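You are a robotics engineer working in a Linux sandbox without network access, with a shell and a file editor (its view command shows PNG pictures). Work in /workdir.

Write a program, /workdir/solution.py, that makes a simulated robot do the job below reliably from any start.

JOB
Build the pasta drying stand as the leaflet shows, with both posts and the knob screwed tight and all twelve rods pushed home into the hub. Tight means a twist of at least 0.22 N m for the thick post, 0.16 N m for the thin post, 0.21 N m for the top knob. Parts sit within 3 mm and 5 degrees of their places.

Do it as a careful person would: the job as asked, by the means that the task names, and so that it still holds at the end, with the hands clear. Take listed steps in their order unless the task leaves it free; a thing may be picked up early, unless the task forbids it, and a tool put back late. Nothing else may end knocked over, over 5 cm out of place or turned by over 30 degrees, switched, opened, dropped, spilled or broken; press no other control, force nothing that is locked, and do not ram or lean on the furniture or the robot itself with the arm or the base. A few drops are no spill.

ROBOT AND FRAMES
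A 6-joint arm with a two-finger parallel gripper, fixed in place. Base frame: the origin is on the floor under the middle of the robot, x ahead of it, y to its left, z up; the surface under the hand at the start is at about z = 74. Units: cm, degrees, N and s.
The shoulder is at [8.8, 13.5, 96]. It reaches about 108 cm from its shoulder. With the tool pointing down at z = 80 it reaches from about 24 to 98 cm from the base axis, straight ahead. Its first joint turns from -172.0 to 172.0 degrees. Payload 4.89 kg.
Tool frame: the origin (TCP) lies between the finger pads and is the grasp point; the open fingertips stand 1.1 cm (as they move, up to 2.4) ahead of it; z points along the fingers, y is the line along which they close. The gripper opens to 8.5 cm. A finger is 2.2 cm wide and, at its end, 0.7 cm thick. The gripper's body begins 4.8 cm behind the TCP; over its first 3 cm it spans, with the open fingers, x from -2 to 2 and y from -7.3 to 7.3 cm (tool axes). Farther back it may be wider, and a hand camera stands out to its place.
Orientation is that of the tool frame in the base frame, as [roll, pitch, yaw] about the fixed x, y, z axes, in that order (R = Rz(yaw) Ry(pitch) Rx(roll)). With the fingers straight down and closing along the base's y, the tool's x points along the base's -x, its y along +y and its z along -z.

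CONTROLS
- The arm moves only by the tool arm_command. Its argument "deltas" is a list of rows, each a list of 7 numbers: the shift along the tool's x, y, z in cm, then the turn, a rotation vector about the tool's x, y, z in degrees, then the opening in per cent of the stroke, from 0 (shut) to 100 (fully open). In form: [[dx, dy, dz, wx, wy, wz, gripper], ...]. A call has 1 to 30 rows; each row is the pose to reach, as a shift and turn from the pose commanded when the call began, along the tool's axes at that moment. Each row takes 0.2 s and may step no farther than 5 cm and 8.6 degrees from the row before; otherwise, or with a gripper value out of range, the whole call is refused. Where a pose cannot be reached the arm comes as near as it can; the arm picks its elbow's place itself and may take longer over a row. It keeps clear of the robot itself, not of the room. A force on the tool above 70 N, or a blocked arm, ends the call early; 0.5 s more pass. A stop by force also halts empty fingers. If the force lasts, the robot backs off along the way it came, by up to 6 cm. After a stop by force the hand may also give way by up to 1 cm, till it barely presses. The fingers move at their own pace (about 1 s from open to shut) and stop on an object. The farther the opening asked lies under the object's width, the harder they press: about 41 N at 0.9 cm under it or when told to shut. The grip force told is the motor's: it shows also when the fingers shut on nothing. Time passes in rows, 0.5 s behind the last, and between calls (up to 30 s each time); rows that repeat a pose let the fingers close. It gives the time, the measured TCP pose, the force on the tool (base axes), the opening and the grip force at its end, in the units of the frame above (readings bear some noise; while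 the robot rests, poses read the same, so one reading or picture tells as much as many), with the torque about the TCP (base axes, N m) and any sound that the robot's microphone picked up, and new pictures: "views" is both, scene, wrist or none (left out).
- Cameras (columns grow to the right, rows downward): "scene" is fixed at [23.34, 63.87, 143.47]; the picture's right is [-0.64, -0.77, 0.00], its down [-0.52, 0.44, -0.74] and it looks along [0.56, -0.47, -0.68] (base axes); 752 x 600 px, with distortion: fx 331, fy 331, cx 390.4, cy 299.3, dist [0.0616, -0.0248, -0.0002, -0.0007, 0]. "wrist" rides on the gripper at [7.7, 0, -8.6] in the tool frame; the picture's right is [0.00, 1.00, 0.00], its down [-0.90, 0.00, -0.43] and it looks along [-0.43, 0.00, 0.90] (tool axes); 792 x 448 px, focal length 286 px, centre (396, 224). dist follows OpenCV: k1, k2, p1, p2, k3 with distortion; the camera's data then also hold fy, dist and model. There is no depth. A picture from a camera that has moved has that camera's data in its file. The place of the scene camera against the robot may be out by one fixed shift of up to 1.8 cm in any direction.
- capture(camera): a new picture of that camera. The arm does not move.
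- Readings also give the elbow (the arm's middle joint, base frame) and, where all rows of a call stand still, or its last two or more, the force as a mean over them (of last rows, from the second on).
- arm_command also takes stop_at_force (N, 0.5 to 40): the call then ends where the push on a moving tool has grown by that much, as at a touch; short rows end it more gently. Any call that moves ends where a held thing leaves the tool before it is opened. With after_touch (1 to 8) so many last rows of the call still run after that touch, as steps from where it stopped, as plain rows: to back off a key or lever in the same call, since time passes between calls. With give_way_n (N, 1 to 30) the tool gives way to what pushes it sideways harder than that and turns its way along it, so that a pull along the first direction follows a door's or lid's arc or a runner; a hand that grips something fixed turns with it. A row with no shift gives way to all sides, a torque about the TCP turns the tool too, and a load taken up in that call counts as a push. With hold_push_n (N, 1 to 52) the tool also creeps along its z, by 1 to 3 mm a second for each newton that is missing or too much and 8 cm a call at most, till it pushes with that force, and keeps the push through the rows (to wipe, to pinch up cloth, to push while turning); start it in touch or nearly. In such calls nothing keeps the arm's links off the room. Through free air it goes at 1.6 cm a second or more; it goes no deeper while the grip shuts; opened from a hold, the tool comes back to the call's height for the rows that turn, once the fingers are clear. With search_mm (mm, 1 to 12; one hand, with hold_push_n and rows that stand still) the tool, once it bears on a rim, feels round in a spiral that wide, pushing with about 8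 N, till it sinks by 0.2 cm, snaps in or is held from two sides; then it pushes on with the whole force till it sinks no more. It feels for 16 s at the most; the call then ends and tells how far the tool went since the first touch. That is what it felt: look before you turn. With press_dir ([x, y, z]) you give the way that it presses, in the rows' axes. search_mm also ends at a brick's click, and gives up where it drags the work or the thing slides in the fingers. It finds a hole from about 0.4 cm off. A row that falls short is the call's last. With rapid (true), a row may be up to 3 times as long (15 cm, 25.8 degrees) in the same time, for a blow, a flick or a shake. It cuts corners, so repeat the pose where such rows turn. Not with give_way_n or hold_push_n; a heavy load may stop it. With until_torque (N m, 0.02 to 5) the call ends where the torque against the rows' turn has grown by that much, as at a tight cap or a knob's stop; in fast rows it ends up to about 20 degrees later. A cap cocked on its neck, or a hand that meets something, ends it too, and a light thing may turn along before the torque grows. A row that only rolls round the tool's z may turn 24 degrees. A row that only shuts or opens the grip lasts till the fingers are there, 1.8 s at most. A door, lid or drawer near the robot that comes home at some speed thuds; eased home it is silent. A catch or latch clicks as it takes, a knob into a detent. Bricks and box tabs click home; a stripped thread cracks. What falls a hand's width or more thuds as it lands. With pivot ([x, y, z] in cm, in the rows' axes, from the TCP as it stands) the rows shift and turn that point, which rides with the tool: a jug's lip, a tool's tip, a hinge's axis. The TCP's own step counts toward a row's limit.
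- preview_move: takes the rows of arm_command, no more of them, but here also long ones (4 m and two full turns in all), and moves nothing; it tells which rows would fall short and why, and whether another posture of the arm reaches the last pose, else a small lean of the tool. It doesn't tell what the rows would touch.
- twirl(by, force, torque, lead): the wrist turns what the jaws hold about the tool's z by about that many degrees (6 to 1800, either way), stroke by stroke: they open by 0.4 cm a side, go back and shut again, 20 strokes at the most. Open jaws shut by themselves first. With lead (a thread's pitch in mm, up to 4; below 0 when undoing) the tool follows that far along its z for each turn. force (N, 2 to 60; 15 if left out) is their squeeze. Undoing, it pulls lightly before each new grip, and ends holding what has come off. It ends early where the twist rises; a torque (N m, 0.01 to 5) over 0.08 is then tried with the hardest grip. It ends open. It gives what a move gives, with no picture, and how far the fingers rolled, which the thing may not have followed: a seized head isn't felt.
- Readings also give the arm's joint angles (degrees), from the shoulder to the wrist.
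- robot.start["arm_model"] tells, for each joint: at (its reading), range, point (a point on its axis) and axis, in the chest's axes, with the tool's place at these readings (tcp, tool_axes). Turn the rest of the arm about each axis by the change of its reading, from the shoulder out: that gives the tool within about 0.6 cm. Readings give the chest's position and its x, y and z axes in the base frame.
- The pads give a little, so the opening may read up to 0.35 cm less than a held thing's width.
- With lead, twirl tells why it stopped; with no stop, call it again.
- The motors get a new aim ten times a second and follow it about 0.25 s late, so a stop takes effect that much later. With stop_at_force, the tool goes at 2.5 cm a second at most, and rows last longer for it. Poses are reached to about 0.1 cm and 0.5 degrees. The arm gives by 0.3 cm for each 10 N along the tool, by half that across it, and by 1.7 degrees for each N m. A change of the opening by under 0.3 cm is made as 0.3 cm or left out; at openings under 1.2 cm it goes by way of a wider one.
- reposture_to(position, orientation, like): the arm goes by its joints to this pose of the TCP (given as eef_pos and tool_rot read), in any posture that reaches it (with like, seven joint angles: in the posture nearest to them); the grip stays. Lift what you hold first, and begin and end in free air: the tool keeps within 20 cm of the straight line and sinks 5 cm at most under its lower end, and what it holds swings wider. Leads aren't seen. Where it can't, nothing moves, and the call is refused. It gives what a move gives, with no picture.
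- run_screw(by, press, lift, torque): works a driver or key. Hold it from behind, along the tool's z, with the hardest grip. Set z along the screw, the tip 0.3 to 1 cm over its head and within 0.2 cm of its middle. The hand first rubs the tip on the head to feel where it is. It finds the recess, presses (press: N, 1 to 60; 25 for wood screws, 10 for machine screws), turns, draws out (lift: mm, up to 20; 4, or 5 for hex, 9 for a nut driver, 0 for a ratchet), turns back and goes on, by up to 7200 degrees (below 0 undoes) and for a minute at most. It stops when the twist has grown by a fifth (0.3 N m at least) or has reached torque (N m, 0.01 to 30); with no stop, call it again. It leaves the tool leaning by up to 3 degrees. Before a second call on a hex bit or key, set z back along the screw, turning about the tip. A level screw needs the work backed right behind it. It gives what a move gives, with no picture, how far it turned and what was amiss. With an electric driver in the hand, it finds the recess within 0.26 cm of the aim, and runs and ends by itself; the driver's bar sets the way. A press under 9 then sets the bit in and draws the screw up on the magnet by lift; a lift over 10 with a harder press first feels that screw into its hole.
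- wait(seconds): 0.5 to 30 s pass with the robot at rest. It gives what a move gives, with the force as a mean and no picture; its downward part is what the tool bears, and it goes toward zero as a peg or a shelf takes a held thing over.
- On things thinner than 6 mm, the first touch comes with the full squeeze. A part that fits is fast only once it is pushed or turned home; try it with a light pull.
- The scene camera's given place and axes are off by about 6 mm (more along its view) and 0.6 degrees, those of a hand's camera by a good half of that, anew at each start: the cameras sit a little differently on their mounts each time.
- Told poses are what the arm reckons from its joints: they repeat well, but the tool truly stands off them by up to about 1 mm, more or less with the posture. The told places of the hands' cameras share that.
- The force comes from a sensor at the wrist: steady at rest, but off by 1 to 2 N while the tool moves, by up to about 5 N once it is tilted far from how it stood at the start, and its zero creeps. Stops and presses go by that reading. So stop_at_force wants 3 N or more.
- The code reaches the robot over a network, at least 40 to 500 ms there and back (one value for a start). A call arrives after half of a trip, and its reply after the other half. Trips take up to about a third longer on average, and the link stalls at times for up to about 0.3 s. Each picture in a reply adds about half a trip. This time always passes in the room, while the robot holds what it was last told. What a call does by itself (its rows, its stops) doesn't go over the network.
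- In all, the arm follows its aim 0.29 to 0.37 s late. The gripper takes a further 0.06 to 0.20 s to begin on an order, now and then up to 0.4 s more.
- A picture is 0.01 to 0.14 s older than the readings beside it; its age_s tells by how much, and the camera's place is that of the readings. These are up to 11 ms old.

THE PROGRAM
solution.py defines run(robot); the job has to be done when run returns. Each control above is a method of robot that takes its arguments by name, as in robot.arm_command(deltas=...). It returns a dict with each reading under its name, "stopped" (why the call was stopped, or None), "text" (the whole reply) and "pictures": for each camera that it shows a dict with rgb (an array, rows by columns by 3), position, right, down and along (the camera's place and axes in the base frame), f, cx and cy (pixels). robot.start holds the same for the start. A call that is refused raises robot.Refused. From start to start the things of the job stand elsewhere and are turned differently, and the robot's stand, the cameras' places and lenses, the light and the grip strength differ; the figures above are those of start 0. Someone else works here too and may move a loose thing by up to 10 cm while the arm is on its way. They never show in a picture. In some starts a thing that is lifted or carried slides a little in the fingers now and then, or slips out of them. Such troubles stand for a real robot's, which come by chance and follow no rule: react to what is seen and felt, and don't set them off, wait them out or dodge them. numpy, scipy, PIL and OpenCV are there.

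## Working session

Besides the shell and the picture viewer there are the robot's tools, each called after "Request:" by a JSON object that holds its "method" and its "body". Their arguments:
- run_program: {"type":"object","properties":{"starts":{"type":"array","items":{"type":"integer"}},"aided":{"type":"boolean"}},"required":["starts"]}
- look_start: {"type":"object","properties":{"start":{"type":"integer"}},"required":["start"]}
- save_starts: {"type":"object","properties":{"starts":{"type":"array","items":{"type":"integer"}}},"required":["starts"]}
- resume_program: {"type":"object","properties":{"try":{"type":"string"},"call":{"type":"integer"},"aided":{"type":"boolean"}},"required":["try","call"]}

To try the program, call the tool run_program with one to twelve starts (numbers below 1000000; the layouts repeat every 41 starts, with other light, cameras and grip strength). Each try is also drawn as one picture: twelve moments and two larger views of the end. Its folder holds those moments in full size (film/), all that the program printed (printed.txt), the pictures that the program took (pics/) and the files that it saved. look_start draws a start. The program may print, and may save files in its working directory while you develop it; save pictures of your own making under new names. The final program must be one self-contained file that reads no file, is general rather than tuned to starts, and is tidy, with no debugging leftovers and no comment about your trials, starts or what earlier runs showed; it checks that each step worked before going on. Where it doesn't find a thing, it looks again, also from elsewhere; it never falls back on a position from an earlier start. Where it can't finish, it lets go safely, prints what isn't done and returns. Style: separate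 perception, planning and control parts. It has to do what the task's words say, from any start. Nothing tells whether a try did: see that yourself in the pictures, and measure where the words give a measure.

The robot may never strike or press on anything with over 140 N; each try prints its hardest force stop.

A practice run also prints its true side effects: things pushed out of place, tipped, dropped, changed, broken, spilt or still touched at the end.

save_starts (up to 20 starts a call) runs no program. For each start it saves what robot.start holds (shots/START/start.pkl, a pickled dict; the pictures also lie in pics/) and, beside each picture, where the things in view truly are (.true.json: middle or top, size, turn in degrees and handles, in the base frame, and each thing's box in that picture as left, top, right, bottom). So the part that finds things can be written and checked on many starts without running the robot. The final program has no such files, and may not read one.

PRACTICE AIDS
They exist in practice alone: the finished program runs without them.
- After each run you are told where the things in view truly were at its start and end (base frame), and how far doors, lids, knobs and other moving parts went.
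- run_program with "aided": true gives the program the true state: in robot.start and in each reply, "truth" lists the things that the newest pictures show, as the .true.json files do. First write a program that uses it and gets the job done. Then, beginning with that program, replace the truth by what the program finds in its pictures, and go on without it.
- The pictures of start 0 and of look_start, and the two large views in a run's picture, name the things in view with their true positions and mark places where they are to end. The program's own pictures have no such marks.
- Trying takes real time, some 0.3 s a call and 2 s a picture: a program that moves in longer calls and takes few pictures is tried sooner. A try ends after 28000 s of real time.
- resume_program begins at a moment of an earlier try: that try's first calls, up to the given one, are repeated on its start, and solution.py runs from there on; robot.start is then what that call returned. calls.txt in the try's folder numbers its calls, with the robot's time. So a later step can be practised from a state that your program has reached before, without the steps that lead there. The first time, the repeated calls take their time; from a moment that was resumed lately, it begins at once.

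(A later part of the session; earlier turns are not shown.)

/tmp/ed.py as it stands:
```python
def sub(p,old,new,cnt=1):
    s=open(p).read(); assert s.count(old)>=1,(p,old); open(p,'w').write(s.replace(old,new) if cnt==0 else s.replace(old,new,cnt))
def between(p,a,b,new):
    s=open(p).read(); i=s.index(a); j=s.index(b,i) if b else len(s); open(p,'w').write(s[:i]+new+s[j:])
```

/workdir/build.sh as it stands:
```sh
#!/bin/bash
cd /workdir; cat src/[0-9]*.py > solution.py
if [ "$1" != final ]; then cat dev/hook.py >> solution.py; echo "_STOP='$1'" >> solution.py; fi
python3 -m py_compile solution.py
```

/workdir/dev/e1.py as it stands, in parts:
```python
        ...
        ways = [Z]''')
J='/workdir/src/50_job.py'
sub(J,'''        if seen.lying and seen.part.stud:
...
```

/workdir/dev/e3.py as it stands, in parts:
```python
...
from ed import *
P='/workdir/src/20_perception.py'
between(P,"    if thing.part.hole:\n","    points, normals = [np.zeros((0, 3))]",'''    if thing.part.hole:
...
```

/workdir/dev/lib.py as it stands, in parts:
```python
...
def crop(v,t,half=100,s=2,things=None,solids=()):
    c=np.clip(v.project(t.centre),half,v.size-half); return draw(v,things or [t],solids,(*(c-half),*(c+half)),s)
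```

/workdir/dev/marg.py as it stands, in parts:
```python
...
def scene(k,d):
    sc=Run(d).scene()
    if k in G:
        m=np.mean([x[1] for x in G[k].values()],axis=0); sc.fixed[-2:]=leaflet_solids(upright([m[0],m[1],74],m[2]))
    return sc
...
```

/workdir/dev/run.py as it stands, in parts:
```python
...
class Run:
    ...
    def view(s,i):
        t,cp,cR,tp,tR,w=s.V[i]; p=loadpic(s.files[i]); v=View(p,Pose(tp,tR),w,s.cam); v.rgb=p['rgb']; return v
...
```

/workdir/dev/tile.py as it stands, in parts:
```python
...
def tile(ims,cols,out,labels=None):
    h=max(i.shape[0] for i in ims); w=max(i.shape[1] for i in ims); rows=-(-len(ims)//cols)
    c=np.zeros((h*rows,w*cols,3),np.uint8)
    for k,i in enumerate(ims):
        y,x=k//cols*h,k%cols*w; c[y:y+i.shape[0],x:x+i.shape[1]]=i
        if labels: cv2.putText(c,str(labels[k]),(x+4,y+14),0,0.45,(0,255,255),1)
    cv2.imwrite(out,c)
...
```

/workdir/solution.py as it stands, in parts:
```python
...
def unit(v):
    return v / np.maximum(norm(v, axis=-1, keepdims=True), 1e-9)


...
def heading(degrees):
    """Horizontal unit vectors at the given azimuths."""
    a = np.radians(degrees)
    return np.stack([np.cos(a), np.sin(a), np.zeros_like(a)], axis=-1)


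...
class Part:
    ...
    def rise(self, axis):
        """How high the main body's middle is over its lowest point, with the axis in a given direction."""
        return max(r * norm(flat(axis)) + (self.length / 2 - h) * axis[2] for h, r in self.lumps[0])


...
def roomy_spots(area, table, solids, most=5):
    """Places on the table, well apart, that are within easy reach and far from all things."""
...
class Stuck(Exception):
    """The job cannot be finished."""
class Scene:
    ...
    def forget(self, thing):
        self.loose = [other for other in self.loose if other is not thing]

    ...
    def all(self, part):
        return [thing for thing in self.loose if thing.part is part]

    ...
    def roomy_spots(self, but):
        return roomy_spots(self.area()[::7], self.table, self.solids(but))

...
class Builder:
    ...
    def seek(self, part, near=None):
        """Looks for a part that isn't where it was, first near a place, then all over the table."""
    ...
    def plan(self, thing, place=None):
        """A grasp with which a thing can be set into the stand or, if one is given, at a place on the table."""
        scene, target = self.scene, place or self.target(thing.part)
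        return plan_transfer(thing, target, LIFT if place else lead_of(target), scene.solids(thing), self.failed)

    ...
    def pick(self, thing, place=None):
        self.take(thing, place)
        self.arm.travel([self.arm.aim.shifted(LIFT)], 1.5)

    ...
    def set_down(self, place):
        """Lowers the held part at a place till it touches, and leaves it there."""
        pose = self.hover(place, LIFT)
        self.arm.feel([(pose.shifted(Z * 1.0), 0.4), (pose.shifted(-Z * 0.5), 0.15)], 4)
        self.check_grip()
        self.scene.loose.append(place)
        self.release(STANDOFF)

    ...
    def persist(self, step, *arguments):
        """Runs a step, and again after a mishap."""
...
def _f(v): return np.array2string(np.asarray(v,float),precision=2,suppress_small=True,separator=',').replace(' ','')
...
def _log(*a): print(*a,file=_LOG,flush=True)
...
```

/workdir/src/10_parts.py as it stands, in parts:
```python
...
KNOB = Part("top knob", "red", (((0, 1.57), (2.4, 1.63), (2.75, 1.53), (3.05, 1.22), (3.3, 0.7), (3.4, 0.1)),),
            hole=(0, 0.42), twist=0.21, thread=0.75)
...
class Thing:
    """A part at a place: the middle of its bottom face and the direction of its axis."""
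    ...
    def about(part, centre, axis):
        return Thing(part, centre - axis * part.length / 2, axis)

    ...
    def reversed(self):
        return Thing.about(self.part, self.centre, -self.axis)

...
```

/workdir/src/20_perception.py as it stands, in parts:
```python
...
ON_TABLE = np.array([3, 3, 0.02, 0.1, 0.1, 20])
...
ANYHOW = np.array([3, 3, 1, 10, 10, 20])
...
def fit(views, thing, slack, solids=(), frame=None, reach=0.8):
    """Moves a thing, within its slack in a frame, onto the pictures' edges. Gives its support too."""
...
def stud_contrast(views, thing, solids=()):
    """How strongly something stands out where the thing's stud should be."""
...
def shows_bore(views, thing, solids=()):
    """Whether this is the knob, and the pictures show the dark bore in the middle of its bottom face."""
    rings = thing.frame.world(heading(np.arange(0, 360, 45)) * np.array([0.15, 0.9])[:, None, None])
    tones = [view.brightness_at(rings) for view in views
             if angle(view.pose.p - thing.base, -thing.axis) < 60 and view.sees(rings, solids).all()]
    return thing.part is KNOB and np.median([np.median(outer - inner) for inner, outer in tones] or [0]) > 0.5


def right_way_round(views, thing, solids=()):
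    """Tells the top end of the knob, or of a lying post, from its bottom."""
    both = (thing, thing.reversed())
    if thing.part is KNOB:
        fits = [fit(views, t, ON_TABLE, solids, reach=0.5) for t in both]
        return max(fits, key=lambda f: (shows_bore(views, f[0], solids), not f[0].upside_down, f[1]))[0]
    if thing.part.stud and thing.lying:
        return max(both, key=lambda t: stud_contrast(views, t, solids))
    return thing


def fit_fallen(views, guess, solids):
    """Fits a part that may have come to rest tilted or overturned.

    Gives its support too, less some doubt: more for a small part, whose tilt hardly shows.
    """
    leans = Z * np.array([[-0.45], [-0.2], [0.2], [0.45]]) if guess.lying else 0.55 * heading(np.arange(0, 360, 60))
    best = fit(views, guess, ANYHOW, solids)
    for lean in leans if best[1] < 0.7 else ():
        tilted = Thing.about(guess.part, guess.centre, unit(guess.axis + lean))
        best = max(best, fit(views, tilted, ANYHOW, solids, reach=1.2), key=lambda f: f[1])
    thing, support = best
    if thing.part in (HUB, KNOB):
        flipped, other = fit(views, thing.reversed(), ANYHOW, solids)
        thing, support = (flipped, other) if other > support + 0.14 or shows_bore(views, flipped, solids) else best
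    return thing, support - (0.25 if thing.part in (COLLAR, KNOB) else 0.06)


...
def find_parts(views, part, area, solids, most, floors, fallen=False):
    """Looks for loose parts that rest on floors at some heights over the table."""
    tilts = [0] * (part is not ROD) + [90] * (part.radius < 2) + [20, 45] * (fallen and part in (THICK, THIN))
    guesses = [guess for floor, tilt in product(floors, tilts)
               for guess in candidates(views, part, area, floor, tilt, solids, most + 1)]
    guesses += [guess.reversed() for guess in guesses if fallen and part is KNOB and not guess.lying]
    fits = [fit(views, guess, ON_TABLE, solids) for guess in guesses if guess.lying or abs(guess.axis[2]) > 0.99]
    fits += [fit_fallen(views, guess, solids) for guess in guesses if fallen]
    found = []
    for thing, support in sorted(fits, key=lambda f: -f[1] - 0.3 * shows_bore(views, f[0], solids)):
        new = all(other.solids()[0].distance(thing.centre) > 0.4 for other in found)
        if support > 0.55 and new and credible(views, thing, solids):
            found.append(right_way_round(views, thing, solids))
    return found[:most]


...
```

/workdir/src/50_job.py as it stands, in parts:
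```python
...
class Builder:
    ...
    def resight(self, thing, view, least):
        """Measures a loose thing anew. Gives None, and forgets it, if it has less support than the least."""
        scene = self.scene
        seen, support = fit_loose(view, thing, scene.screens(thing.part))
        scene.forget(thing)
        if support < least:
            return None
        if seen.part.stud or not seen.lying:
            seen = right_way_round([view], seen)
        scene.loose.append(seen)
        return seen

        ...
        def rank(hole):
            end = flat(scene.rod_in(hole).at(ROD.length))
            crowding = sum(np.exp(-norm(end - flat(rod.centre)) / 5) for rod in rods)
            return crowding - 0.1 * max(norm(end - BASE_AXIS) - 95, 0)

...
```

View /workdir/dev/out.png

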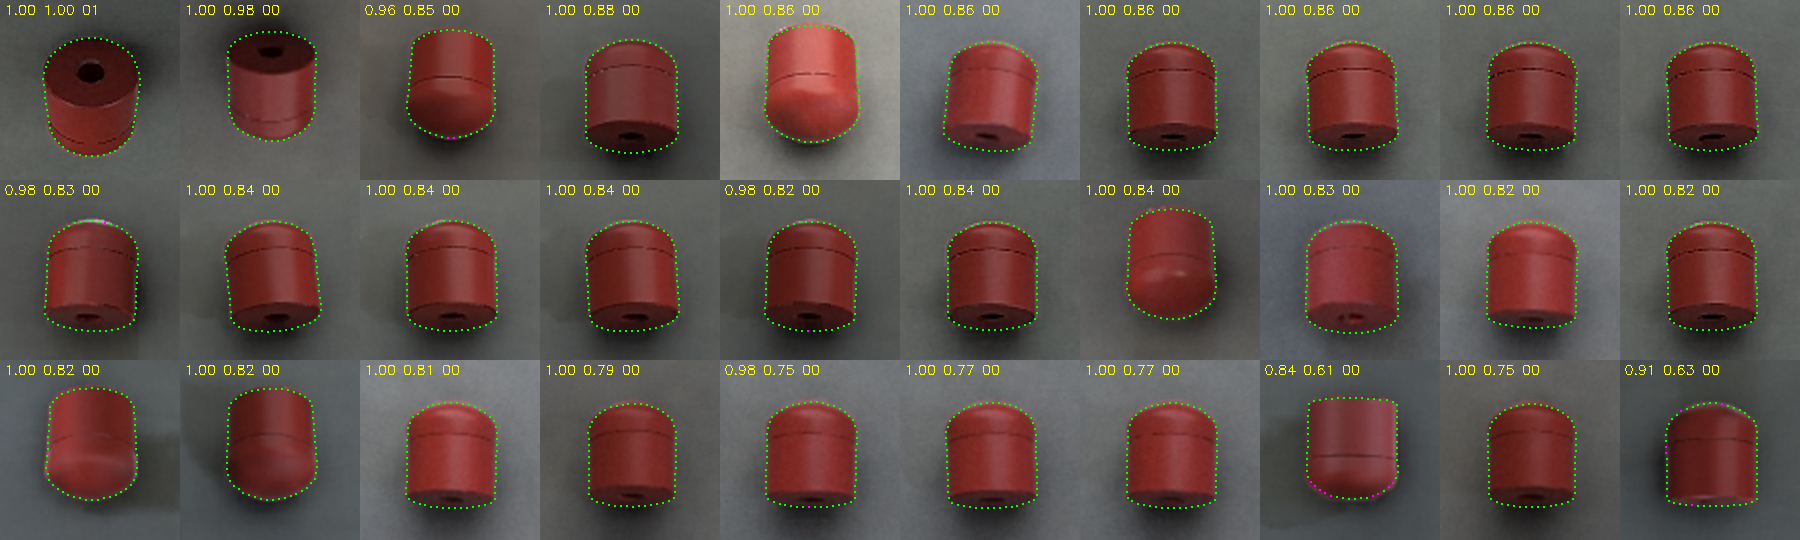

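```bash
cd /workdir; cat > dev/e5.py <<'EOF'
import sys; sys.path.insert(0,'/workdir/dev')
from ed import *
P='/workdir/src/20_perception.py'; J='/workdir/src/50_job.py'
sub(P,"-thing.axis) < 60 and","-thing.axis) < 70 and")
between(P,'def right_way_round(','def fit_fallen(','''def standing(views, fitted, solids=()):
    """How well a fit ranks: by its support, and higher if the knob's bore bears it out."""
    thing, support = fitted
    return support + 0.3 * shows_bore(views, thing, solids)


def right_way_round(views, thing, solids=()):
    """Tells the top end of the knob, or of a lying post, from its bottom."""
    both = (thing, thing.reversed())
    if thing.part is KNOB:
        same, flipped = (fit(views, t, ON_TABLE, solids, reach=0.5) for t in both)
        return (flipped if standing(views, flipped, solids) > standing(views, same, solids) + 0.06 else same)[0]
    if thing.part.stud and thing.lying:
        return max(both, key=lambda t: stud_contrast(views, t, solids))
    return thing


'''.replace('standing(','rank('))
sub(P,'''        flipped, other = fit(views, thing.reversed(), ANYHOW, solids)
        thing, support = (flipped, other) if other > support + 0.14 or shows_bore(views, flipped, solids) else best
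''','''        flipped = fit(views, thing.reversed(), ANYHOW, solids)
        thing, support = flipped if rank(views, flipped, solids) > rank(views, best, solids) + 0.14 else best
''')
sub(P,"sorted(fits, key=lambda f: -f[1] - 0.3 * shows_bore(views, f[0], solids)):","sorted(fits, key=lambda f: -rank(views, f, solids)):")
sub(J,'''        if seen.part.stud or not seen.lying:
            seen = right_way_round([view], seen)
''','''        seen = right_way_round([view], seen)
''')
EOF
python3 dev/e5.py; grep -n "rank" src/*.py; python3 dev/t_inv.py; cd dev; cat > t_way2.py <<'EOF'
from run import *
import re
from multiprocessing import Pool
def job(d):
    out=[]
    try: r=Run(d)
    except Exception: return out
    look=None
    if len(r.files)!=len(r.V): return out
    for l in open(d+'/log.txt'):
        if l.startswith(' look'): look=int(l.split()[1])
        m=re.match(r'  loose (resight) top knob \[(.*?)\].*sup (\S+)',l)
        if m and float(m[3])>0.55:
            c=np.array(eval(m[2]))
            if abs(c[2]-75.7)>0.03: continue
            v=r.view(look); t=Thing.about(KNOB,c,Z)
            a,b=[fit([v],x,ON_TABLE,reach=0.5) for x in (t,t.reversed())]
            out.append((d[-12:],look,rank([v],a),rank([v],b),crop(v,a[0],45,2)))
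    return out
if __name__=='__main__':
    ds=[d for d in sorted(glob.glob('/workdir/runs/0[3-5]*')) if os.path.exists(d+'/views.pkl') and 'resight top knob' in open(d+'/log.txt').read()]
    R=[x for o in Pool(2).map(job,ds,1) for x in o]; print(len(ds),len(R))
    print(np.sort([round(x[2]-x[3],2) for x in R]))
    R=sorted(R,key=lambda x:x[2]-x[3])[:30]
    tile([x[-1] for x in R],10,'out.png',['%.2f %.2f'%x[2:4] for x in R])
EOF
timeout 500 python3 t_way2.py
```

```text
src/20_perception.py:436:def rank(views, fitted, solids=()):
src/20_perception.py:437:    """How well a fit ranks: by its support, and higher if the knob's bore bears it out."""
src/20_perception.py:447:        return (flipped if rank(views, flipped, solids) > rank(views, same, solids) + 0.06 else same)[0]
src/20_perception.py:466:        thing, support = flipped if rank(views, flipped, solids) > rank(views, best, solids) + 0.14 else best
src/20_perception.py:486:    for thing, support in sorted(fits, key=lambda f: -rank(views, f, solids)):
src/50_job.py:609:        def rank(hole):
src/50_job.py:615:            for self.hole in sorted(holes, key=rank):
[-0.09  0.27  0.19 -0.11  0.1   0.5 ] [ 69.02 -24.59  74.  ]
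inv far [102.    -0.67  75.74] [ 0.58  0.04 -0.81] ['sup 0.99 bore 1', 'sup 0.75 bore 0'] 0.7s
inv +near [102.    -0.68  75.74] [ 0.58  0.03 -0.81] ['sup 0.99 bore 1', 'sup 0.76 bore 0'] 0.7s
inv standoff [102.23  -0.71  75.63] [ 0.47  0.09 -0.88] ['sup 0.78 bore 1', 'sup 0.58 bore 0'] 0.3s
inv b [ 37.   -64.38  75.7 ] [-0.  0. -1.] ['sup 0.98 bore 1', 'sup 0.60 bore 0'] 0.5s
inv b close [ 37.   -64.38  75.69] [-0.  0. -1.] ['sup 0.98 bore 1', 'sup 0.63 bore 0'] 1.0s
inv standoff b [ 37.02 -64.36  75.7 ] [-0.  0. -1.] ['sup 0.98 bore 1', 'sup 0.52 bore 0'] 0.1s
up [102.18   3.8   75.71] [ 0. -0.  1.] ['sup 0.98 bore 0', 'sup 0.89 bore 0'] 0.2s
lying [ 65.01 -37.55  75.64] [-0.77 -0.64  0.  ] ['sup 1.00 bore 0', 'sup 0.78 bore 0'] 1.2s
130 28
[-0.73 -0.73 -0.7  -0.7  -0.68 -0.66 -0.61 -0.6  -0.58  0.19  0.2   0.21  0.21  0.22  0.22  0.23  0.26  0.27  0.33  0.33  0.34  0.38  0.4   0.43  0.44  0.47
  0.5   0.55]
```

View /workdir/dev/out.png

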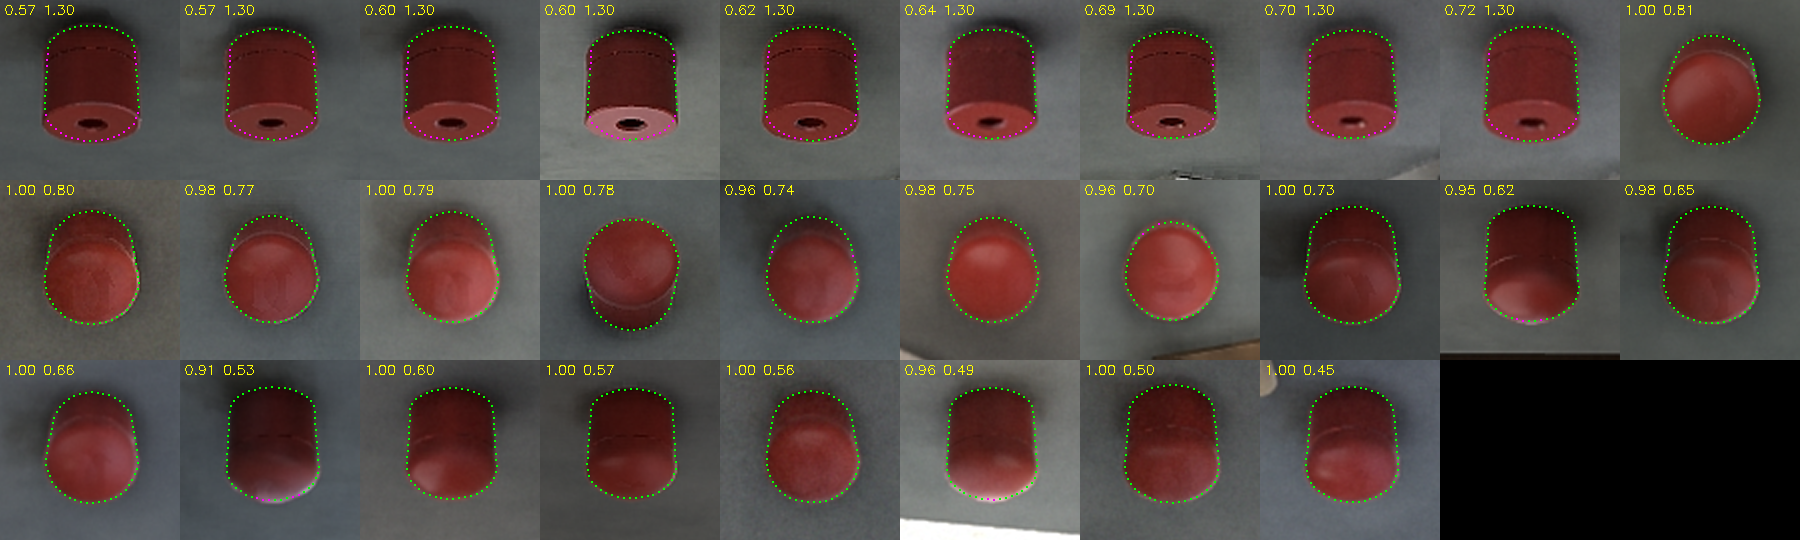

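```bash
cd /workdir; sed -i 's/rank(views/credit(views/g' src/20_perception.py; python3 - <<'EOF'
import sys; sys.path.insert(0,'/workdir/dev')
from ed import *
sub('/workdir/src/20_perception.py','"""How well a fit ranks: by its support, and higher if the knob\'s bore bears it out."""','"""A fit\'s support, raised if the knob\'s bore bears it out."""')
EOF
cat > dev/inv.py <<'EOF'


# ---- practice only: stand the knob on its dome first
_mount=Builder.mount; _did=[]; _rng=np.random.default_rng(int(time.time()*1000)%2**31)
def _turn_over(self):
    for _ in range(4):
        t=(self.scene.all(KNOB) or [self.seek(KNOB)])[0]; ways=heading(np.arange(0,360,30.))
        if t.upside_down: break
        if t.lying: ways=unit(-Z+ways*0.7*(_rng.random()<0.6))
        places=[Thing.about(KNOB,s+Z*(KNOB.rise(w)+0.15*t.lying),w) for s in self.scene.roomy_spots(t) for w in ways]
        for i in _rng.permutation(len(places)):
            g=self.plan(t,places[i])
            if g and g.cost<70:
                self.pick(t,places[i]); self.set_down(places[i]); break
    t=self.scene.all(KNOB)[0]; self.scene.forget(t); t=self.seek(KNOB,t.centre); print('practice: seen with axis',_f(t.axis))
def mount(self,part):
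    if part is KNOB and not _did:
        _did.append(1); self.persist(_turn_over,self); _log('## inverted')
    _mount(self,part)
    if part is KNOB: raise Stuck('practice ends')
Builder.mount=mount
EOF
./build.sh all; cat dev/inv.py >> solution.py; python3 -m py_compile solution.py
```

```text
(no output)
```

Request:
{"method": "run_program", "body": {"starts": [2,3,5,17,19,20]}}

```text
start 2: the program ran to its end; ended at 712 s after 325 calls; force stops 0; side effects: none; picture: runs/060_start2/film.png
truly, at the start (base frame, cm): marble foot middle [62.5, -16.2, 76.2], turned -57.0 degrees; flour dish middle [102.1, -8.3, 75.2], turned -69.0 degrees; rod hub middle [44.2, -63.4, 75.8], turned -81.0 degrees; brass collar middle [56.9, -45.8, 74.5], turned 18.0 degrees; drying rod middle [81.6, 15.5, 76.1], turned -20.0 degrees; drying rod middle [80.5, 12.5, 76.1], turned -20.0 degrees; drying rod middle [79.4, 9.5, 76.1], turned -20.0 degrees; drying rod middle [78.3, 6.5, 76.1], turned -20.0 degrees; drying rod middle [77.2, 3.5, 76.1], turned -20.0 degrees; drying rod middle [76.1, 0.5, 76.1], turned -20.0 degrees; drying rod middle [35.6, -42.2, 76.1], turned -74.0 degrees; drying rod middle [32.5, -43.1, 76.1], turned -74.0 degrees; drying rod middle [29.5, -43.9, 76.1], turned -74.0 degrees; drying rod middle [26.4, -44.8, 76.1], turned -74.0 degrees; drying rod middle [23.3, -45.7, 76.1], turned -74.0 degrees; drying rod middle [20.3, -46.6, 76.1], turned -74.0 degrees
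truly, at the end (base frame, cm): marble foot middle [62.5, -16.2, 76.2], turned -57.0 degrees; flour dish middle [62.5, -16.2, 77.4], turned -86.0 degrees; rod hub middle [62.5, -16.3, 95.9], turned -57.0 degrees; brass collar middle [62.5, -16.3, 98.2], turned 32.0 degrees; drying rod middle [81.6, 15.5, 76.1], turned -20.0 degrees; drying rod middle [80.5, 12.5, 76.1], turned -20.0 degrees; drying rod middle [79.4, 9.5, 76.1], turned -20.0 degrees; drying rod middle [78.3, 6.5, 76.1], turned -20.0 degrees; drying rod middle [77.2, 3.5, 76.1], turned -20.0 degrees; drying rod middle [76.1, 0.5, 76.1], turned -20.0 degrees; drying rod middle [35.6, -42.2, 76.1], turned -74.0 degrees; drying rod middle [32.5, -43.1, 76.1], turned -74.0 degrees; drying rod middle [29.5, -43.9, 76.1], turned -74.0 degrees; drying rod middle [26.4, -44.8, 76.1], turned -74.0 degrees; drying rod middle [23.3, -45.7, 76.1], turned -74.0 degrees; drying rod middle [20.3, -46.6, 76.1], turned -74.0 degrees
The thick post is tight at 0.33 N m.
The thin post is tight at 0.28 N m.
Trying again: the rod hub is not between the fingers.
practice: seen with axis [-0.,0.,-1.]
The top knob is tight at 0.45 N m.
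Not finished (practice ends). Left to do: 12 rods not home.

start 3: the program ran to its end; ended at 699 s after 318 calls; force stops 0; side effects: none; picture: runs/060_start3/film.png
truly, at the start (base frame, cm): marble foot middle [65.4, -27.6, 76.2], turned -17.0 degrees; flour dish middle [99.2, -13.5, 75.2], turned -124.0 degrees; rod hub middle [45.3, -60.4, 75.8], turned -15.0 degrees; brass collar middle [57.7, -12.4, 74.5], turned 131.0 degrees; drying rod middle [90.5, 16.0, 76.1], turned -40.0 degrees; drying rod middle [88.4, 13.5, 76.1], turned -40.0 degrees; drying rod middle [86.4, 11.1, 76.1], turned -40.0 degrees; drying rod middle [84.3, 8.6, 76.1], turned -40.0 degrees; drying rod middle [82.3, 6.1, 76.1], turned -40.0 degrees; drying rod middle [80.3, 3.7, 76.1], turned -40.0 degrees; drying rod middle [46.9, -38.8, 76.1], turned -69.0 degrees; drying rod middle [43.9, -40.0, 76.1], turned -69.0 degrees; drying rod middle [40.9, -41.1, 76.1], turned -69.0 degrees; drying rod middle [37.9, -42.2, 76.1], turned -69.0 degrees; drying rod middle [34.9, -43.4, 76.1], turned -69.0 degrees; drying rod middle [31.9, -44.5, 76.1], turned -69.0 degrees
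truly, at the end (base frame, cm): marble foot middle [65.3, -27.6, 76.2], turned -16.0 degrees; flour dish middle [65.3, -27.6, 77.4], turned -143.0 degrees; rod hub middle [65.3, -27.6, 95.9], turned 15.0 degrees; brass collar middle [65.3, -27.6, 98.2], turned 117.0 degrees; drying rod middle [90.5, 16.0, 76.1], turned -40.0 degrees; drying rod middle [88.4, 13.5, 76.1], turned -40.0 degrees; drying rod middle [86.4, 11.1, 76.1], turned -40.0 degrees; drying rod middle [84.3, 8.6, 76.1], turned -40.0 degrees; drying rod middle [82.3, 6.1, 76.1], turned -40.0 degrees; drying rod middle [80.3, 3.7, 76.1], turned -40.0 degrees; drying rod middle [46.9, -38.8, 76.1], turned -69.0 degrees; drying rod middle [43.9, -40.0, 76.1], turned -69.0 degrees; drying rod middle [40.9, -41.1, 76.1], turned -69.0 degrees; drying rod middle [37.9, -42.2, 76.1], turned -69.0 degrees; drying rod middle [34.9, -43.4, 76.1], turned -69.0 degrees; drying rod middle [31.9, -44.5, 76.1], turned -69.0 degrees
Trying again: the flour dish is not between the fingers.
The thick post is tight at 0.38 N m.
The thin post is tight at 0.29 N m.
practice: seen with axis [-0.,0.,-1.]
The top knob is tight at 0.28 N m.
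Not finished (practice ends). Left to do: 12 rods not home.

start 5: the program ran to its end; ended at 751 s after 326 calls; force stops 0; side effects: none; picture: runs/060_start5/film.png
truly, at the start (base frame, cm): marble foot middle [54.6, -35.4, 76.2], turned 77.0 degrees; flour dish middle [95.1, -23.3, 75.2], turned -143.0 degrees; rod hub middle [38.7, -73.7, 75.8], turned 86.0 degrees; brass collar middle [71.7, -20.9, 74.5], turned 81.0 degrees; drying rod middle [70.6, 1.4, 76.1], turned -29.0 degrees; drying rod middle [69.0, -1.5, 76.1], turned -29.0 degrees; drying rod middle [67.5, -4.3, 76.1], turned -29.0 degrees; drying rod middle [66.0, -7.1, 76.1], turned -29.0 degrees; drying rod middle [64.4, -9.9, 76.1], turned -29.0 degrees; drying rod middle [62.9, -12.7, 76.1], turned -29.0 degrees; drying rod middle [31.9, -39.0, 76.1], turned -27.0 degrees; drying rod middle [30.4, -41.8, 76.1], turned -27.0 degrees; drying rod middle [28.9, -44.6, 76.1], turned -27.0 degrees; drying rod middle [27.5, -47.5, 76.1], turned -27.0 degrees; drying rod middle [26.0, -50.3, 76.1], turned -27.0 degrees; drying rod middle [24.6, -53.2, 76.1], turned -27.0 degrees
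truly, at the end (base frame, cm): marble foot middle [54.6, -35.4, 76.2], turned 77.0 degrees; flour dish middle [54.7, -35.4, 77.4], turned -173.0 degrees; rod hub middle [54.6, -35.4, 95.9], turned 107.0 degrees; brass collar middle [54.5, -35.4, 98.2], turned 91.0 degrees; drying rod middle [70.6, 1.4, 76.1], turned -29.0 degrees; drying rod middle [69.0, -1.5, 76.1], turned -29.0 degrees; drying rod middle [67.5, -4.3, 76.1], turned -29.0 degrees; drying rod middle [66.0, -7.1, 76.1], turned -29.0 degrees; drying rod middle [64.4, -9.9, 76.1], turned -29.0 degrees; drying rod middle [62.9, -12.7, 76.1], turned -29.0 degrees; drying rod middle [31.9, -39.0, 76.1], turned -27.0 degrees; drying rod middle [30.4, -41.8, 76.1], turned -27.0 degrees; drying rod middle [28.9, -44.6, 76.1], turned -27.0 degrees; drying rod middle [27.5, -47.5, 76.1], turned -27.0 degrees; drying rod middle [26.0, -50.3, 76.1], turned -27.0 degrees; drying rod middle [24.6, -53.2, 76.1], turned -27.0 degrees
The thick post is tight at 0.34 N m.
The thin post is tight at 0.30 N m.
Trying again: the rod hub did not go over the stud.
practice: seen with axis [-0.,0.,-1.]
The top knob is tight at 0.29 N m.
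Not finished (practice ends). Left to do: 12 rods not home.

start 17: the program ran to its end; ended at 710 s after 324 calls; force stops 0; side effects: none; picture: runs/060_start17/film.png
truly, at the start (base frame, cm): marble foot middle [64.7, -20.7, 76.2], turned -152.0 degrees; flour dish middle [84.9, -6.7, 75.2], turned -141.0 degrees; rod hub middle [55.0, -53.3, 75.8], turned 135.0 degrees; brass collar middle [68.6, -0.1, 74.5], turned -39.0 degrees; drying rod middle [78.7, 23.7, 76.1], turned -38.0 degrees; drying rod middle [76.7, 21.2, 76.1], turned -38.0 degrees; drying rod middle [74.7, 18.7, 76.1], turned -38.0 degrees; drying rod middle [72.8, 16.2, 76.1], turned -38.0 degrees; drying rod middle [70.8, 13.7, 76.1], turned -38.0 degrees; drying rod middle [68.8, 11.1, 76.1], turned -38.0 degrees; drying rod middle [32.1, -25.1, 76.1], turned -19.0 degrees; drying rod middle [31.1, -28.1, 76.1], turned -19.0 degrees; drying rod middle [30.1, -31.1, 76.1], turned -19.0 degrees; drying rod middle [29.0, -34.2, 76.1], turned -19.0 degrees; drying rod middle [28.0, -37.2, 76.1], turned -19.0 degrees; drying rod middle [27.0, -40.2, 76.1], turned -19.0 degrees
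truly, at the end (base frame, cm): marble foot middle [64.7, -20.7, 76.2], turned -152.0 degrees; flour dish middle [64.8, -20.6, 77.4], turned -161.0 degrees; rod hub middle [64.7, -20.7, 95.9], turned 160.0 degrees; brass collar middle [64.7, -20.7, 98.2], turned -58.0 degrees; drying rod middle [78.7, 23.7, 76.1], turned -38.0 degrees; drying rod middle [76.7, 21.2, 76.1], turned -38.0 degrees; drying rod middle [74.7, 18.7, 76.1], turned -38.0 degrees; drying rod middle [72.8, 16.2, 76.1], turned -38.0 degrees; drying rod middle [70.8, 13.7, 76.1], turned -38.0 degrees; drying rod middle [68.8, 11.1, 76.1], turned -38.0 degrees; drying rod middle [32.1, -25.1, 76.1], turned -19.0 degrees; drying rod middle [31.1, -28.1, 76.1], turned -19.0 degrees; drying rod middle [30.1, -31.1, 76.1], turned -19.0 degrees; drying rod middle [29.0, -34.2, 76.1], turned -19.0 degrees; drying rod middle [28.0, -37.2, 76.1], turned -19.0 degrees; drying rod middle [27.0, -40.2, 76.1], turned -19.0 degrees
The thick post is tight at 0.43 N m.
The thin post is tight at 0.29 N m.
practice: seen with axis [-0.,0.,-1.]
Trying again: the top knob is not between the fingers.
The top knob is tight at 0.31 N m.
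Not finished (practice ends). Left to do: 12 rods not home.

start 19: the program ran to its end; ended at 895 s after 400 calls; force stops 0; side effects: none; picture: runs/060_start19/film.png
truly, at the start (base frame, cm): marble foot middle [57.2, -25.8, 76.2], turned 47.0 degrees; flour dish middle [91.7, -18.6, 75.2], turned -124.0 degrees; rod hub middle [43.9, -70.0, 75.8], turned -113.0 degrees; brass collar middle [79.5, -43.9, 74.5], turned -91.0 degrees; drying rod middle [75.9, 4.6, 76.1], turned -27.0 degrees; drying rod middle [74.5, 1.8, 76.1], turned -27.0 degrees; drying rod middle [73.0, -1.1, 76.1], turned -27.0 degrees; drying rod middle [71.5, -3.9, 76.1], turned -27.0 degrees; drying rod middle [70.0, -6.8, 76.1], turned -27.0 degrees; drying rod middle [68.6, -9.6, 76.1], turned -27.0 degrees; drying rod middle [34.4, -41.9, 76.1], turned -32.0 degrees; drying rod middle [32.7, -44.6, 76.1], turned -32.0 degrees; drying rod middle [31.0, -47.3, 76.1], turned -32.0 degrees; drying rod middle [29.3, -50.1, 76.1], turned -32.0 degrees; drying rod middle [27.6, -52.8, 76.1], turned -32.0 degrees; drying rod middle [25.9, -55.5, 76.1], turned -32.0 degrees
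truly, at the end (base frame, cm): marble foot middle [57.2, -25.8, 76.2], turned 47.0 degrees; flour dish middle [57.2, -25.8, 77.4], turned -138.0 degrees; rod hub middle [57.2, -25.9, 95.9], turned -99.0 degrees; brass collar middle [57.2, -25.8, 98.2], turned -115.0 degrees; drying rod middle [75.9, 4.6, 76.1], turned -27.0 degrees; drying rod middle [74.5, 1.8, 76.1], turned -27.0 degrees; drying rod middle [73.0, -1.1, 76.1], turned -27.0 degrees; drying rod middle [71.5, -3.9, 76.1], turned -27.0 degrees; drying rod middle [70.0, -6.8, 76.1], turned -27.0 degrees; drying rod middle [68.6, -9.6, 76.1], turned -27.0 degrees; drying rod middle [34.4, -41.9, 76.1], turned -32.0 degrees; drying rod middle [32.7, -44.6, 76.1], turned -32.0 degrees; drying rod middle [31.0, -47.3, 76.1], turned -32.0 degrees; drying rod middle [29.3, -50.1, 76.1], turned -32.0 degrees; drying rod middle [27.6, -52.8, 76.1], turned -32.0 degrees; drying rod middle [25.9, -55.5, 76.1], turned -32.0 degrees
Trying again: a move was stopped: stopped in row 5: the held thing left the tool; the commanded pose is now the measured one.
Trying again: a move was stopped: stopped in row 7: the held thing left the tool; the commanded pose is now the measured one.
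The thick post is tight at 0.45 N m.
The thin post is tight at 0.23 N m.
practice: seen with axis [-0.,0.,-1.]
Trying again: a move was stopped: stopped in row 3: the held thing left the tool; the commanded pose is now the measured one.
The top knob is tight at 0.45 N m.
Not finished (practice ends). Left to do: 12 rods not home.

start 20: the program ran to its end; ended at 839 s after 350 calls; force stops 0; side effects: none; picture: runs/060_start20/film.png
truly, at the start (base frame, cm): marble foot middle [55.9, -32.4, 76.2], turned 133.0 degrees; flour dish middle [102.4, -0.8, 75.2], turned 78.0 degrees; rod hub middle [33.8, -70.9, 75.8], turned -76.0 degrees; brass collar middle [74.5, -28.2, 74.5], turned 46.0 degrees; drying rod middle [77.4, 6.7, 76.1], turned -35.0 degrees; drying rod middle [75.6, 4.1, 76.1], turned -35.0 degrees; drying rod middle [73.8, 1.5, 76.1], turned -35.0 degrees; drying rod middle [72.0, -1.2, 76.1], turned -35.0 degrees; drying rod middle [70.2, -3.8, 76.1], turned -35.0 degrees; drying rod middle [68.3, -6.4, 76.1], turned -35.0 degrees; drying rod middle [44.2, -41.7, 76.1], turned -36.0 degrees; drying rod middle [42.3, -44.2, 76.1], turned -36.0 degrees; drying rod middle [40.4, -46.8, 76.1], turned -36.0 degrees; drying rod middle [38.6, -49.4, 76.1], turned -36.0 degrees; drying rod middle [36.7, -52.0, 76.1], turned -36.0 degrees; drying rod middle [34.8, -54.6, 76.1], turned -36.0 degrees
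truly, at the end (base frame, cm): marble foot middle [55.9, -32.4, 76.2], turned 133.0 degrees; flour dish middle [55.9, -32.4, 77.4], turned 38.0 degrees; rod hub middle [56.0, -32.5, 95.9], turned -49.0 degrees; brass collar middle [56.0, -32.4, 98.2], turned 25.0 degrees; drying rod middle [77.4, 6.7, 76.1], turned -35.0 degrees; drying rod middle [75.6, 4.1, 76.1], turned -35.0 degrees; drying rod middle [73.8, 1.5, 76.1], turned -35.0 degrees; drying rod middle [72.0, -1.2, 76.1], turned -35.0 degrees; drying rod middle [70.2, -3.8, 76.1], turned -35.0 degrees; drying rod middle [68.3, -6.4, 76.1], turned -35.0 degrees; drying rod middle [44.2, -41.7, 76.1], turned -36.0 degrees; drying rod middle [42.3, -44.2, 76.1], turned -36.0 degrees; drying rod middle [40.4, -46.8, 76.1], turned -36.0 degrees; drying rod middle [38.6, -49.4, 76.1], turned -36.0 degrees; drying rod middle [36.7, -52.0, 76.1], turned -36.0 degrees; drying rod middle [34.8, -54.6, 76.1], turned -36.0 degrees
The thick post is tight at 0.39 N m.
The thin post is tight at 0.32 N m.
Trying again: the rod hub is not between the fingers.
practice: seen with axis [-0.,0.,-1.]
The top knob is tight at 0.55 N m.
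Not finished (practice ends). Left to do: 12 rods not home.
```

```bash
cd /workdir; awk '/>> put_on rod hub/{f=1} /put_on brass/{f=0} f' runs/060_start5/log.txt | grep -v 'travel\|fit_mounted' | cut -c1-210 | head -40; sed -i 's/(_rng.random()<0.6)/1.0/' dev/inv.py; ./build.sh all; cat dev/inv.py >> solution.py; python3 -m py_compile solution.py
```

```text
>> put_on rod hub
>> take rod hub 
 look 31
  fit fit_loose rod hub [38.65,-73.68,75.23] d [0.,0.09,0.01] ang 0.0 sup 0.92
  loose resight rod hub [38.65,-73.68,75.23] d [0.,0.09,0.01] ang 0.0 sup 0.92 agr 0.92
 c120 t324 take/feel 17 [38.67,-73.61,78.8] e [0.02,0.07,-0.] er [0.1,0.,0.2] q7 -0 F [-1.1,1.3,-0.2] Tz 0.01 w 5.49 0.0  
 look 32
  fit fit_loose rod hub [38.63,-73.62,75.24] d [-0.02,0.06,0.02] ang 0.0 sup 0.88
  loose take rod hub [38.63,-73.62,75.24] d [-0.02,0.06,0.02] ang 0.0 sup 0.88 agr 0.87
 c121 t326 take/grip 2 [38.68,-73.6,78.81] e [0.03,0.08,0.01] er [0.1,0.,0.2] q7 -0 F [-1.,0.9,-0.6] Tz 0.01 w 3.67 33.3  
 look 33
  fit take rod hub [38.68,-73.6,75.26] d [0.05,0.03,0.02] ang 0.0 sup 0.87
  fit fit_held rod hub [38.67,-73.58,75.29] d [-0.,0.02,0.03] ang 0.1 sup 0.87
 look 34
>> check_load 
  load [0.,0.01,4.75] [0.,-0.,-1.] agr 0.88 0.83 slid 0.00
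  fit stand_in_place flour dish [54.61,-35.4,77.4] d [0.04,0.,0.] ang 0.0 sup 0.97
 c125 t336 put_on/feel 7 [54.59,-35.42,104.6] e [0.01,-0.01,0.05] er [0.1,0.1,-0.] q7 1 F [-0.4,0.9,-1.6] Tz 0.02 w 3.67 34.4  
 c126 t340 put_on/feel 23 [54.59,-35.38,99.53] e [0.,0.,0.] er [0.,0.,0.] q7 1 F [-0.4,1.1,0.4] Tz 0.03 w 3.67 33.4 stopped in row 16: the force on the tool changed 
 c127 t345 put_on/search 3 [54.44,-35.23,99.54] e [0.,0.,0.] er [0.,0.,0.] q7 1 F [0.7,-0.3,-2.5] Tz 0.0 w 3.67 33.8 stopped in row 3: it sank and bears again, or is ['the tool went since the first touch: [-0.1
 c128 t346 put_on/feel 10 [54.45,-35.24,99.53] e [0.,0.,0.] er [0.,0.,0.] q7 1 F [-0.8,0.6,0.2] Tz 0.01 w 3.67 33.6 stopped in row 4: the force on the tool changed  
 c129 t360 put_on/search 3 [54.64,-35.2,99.54] e [0.,0.,0.] er [0.,0.,0.] q7 2 F [-4.5,-0.1,-0.5] Tz 0.01 w 3.67 33.3 stopped in row 3: it sank and bears again, or is ['the tool went since the first touch: [0.2
 c130 t361 put_on/feel 10 [54.64,-35.21,99.54] e [0.,0.,0.] er [0.,0.,0.] q7 2 F [-3.5,0.6,0.7] Tz 0.01 w 3.67 33.4 stopped in row 3: the force on the tool changed  
 c131 t378 put_on/search 3 [54.43,-35.31,99.52] e [-0.21,-0.1,-0.02] er [-0.7,-0.5,0.1] q7 1 F [4.6,-3.5,2.5] Tz 0.02 w 3.67 33.6  ['the tool went since the first touch: [-0.22, -0.08, -0.02]']
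 c132 t379 put_on/feel 10 [54.44,-35.29,99.52] e [0.,0.,0.] er [0.,0.,0.] q7 1 F [1.5,-2.3,-0.2] Tz 0.02 w 3.67 33.8 stopped in row 3: the force on the tool changed  
!! put_on the rod hub did not go over the stud
>> recover
>> put_back
 c135 t388 set_down/feel 15 [46.33,-59.14,79.39] e [0.,0.,0.] er [0.,0.,0.] q7 4 F [-0.6,0.4,-0.9] Tz 0.04 w 3.67 34.1 stopped in row 10: the force on the tool changed 
 c136 t390 release/grip 2 [46.33,-59.14,79.39] e [0.,0.,0.] er [0.,0.,0.] q7 4 F [-0.5,0.4,-0.7] Tz 0.02 w 5.57 0.1  
>> put_on rod hub
>> take rod hub 
 look 35
  fit fit_loose rod hub [46.32,-59.15,75.21] d [-0.12,0.09,0.01] ang 0.0 sup 0.93
  loose resight rod hub [46.32,-59.15,75.21] d [-0.12,0.09,0.01] ang 0.0 sup 0.93 agr 0.94
 c140 t400 take/feel 18 [46.35,-59.15,78.78] e [0.03,0.,-0.01] er [0.1,0.2,-0.] q7 -6 F [-0.2,0.3,-0.4] Tz 0.01 w 5.57 0.1  
 look 36
  fit fit_loose rod hub [46.32,-59.11,75.23] d [0.,0.04,0.01] ang 0.0 sup 0.81
  loose take rod hub [46.32,-59.11,75.23] d [0.,0.04,0.01] ang 0.0 sup 0.81 agr 0.79
 c141 t402 take/grip 2 [46.35,-59.15,78.79] e [0.03,0.,0.] er [-0.1,0.1,0.] q7 -7 F [-0.6,1.,0.] Tz 0.02 w 3.89 33.8  
```

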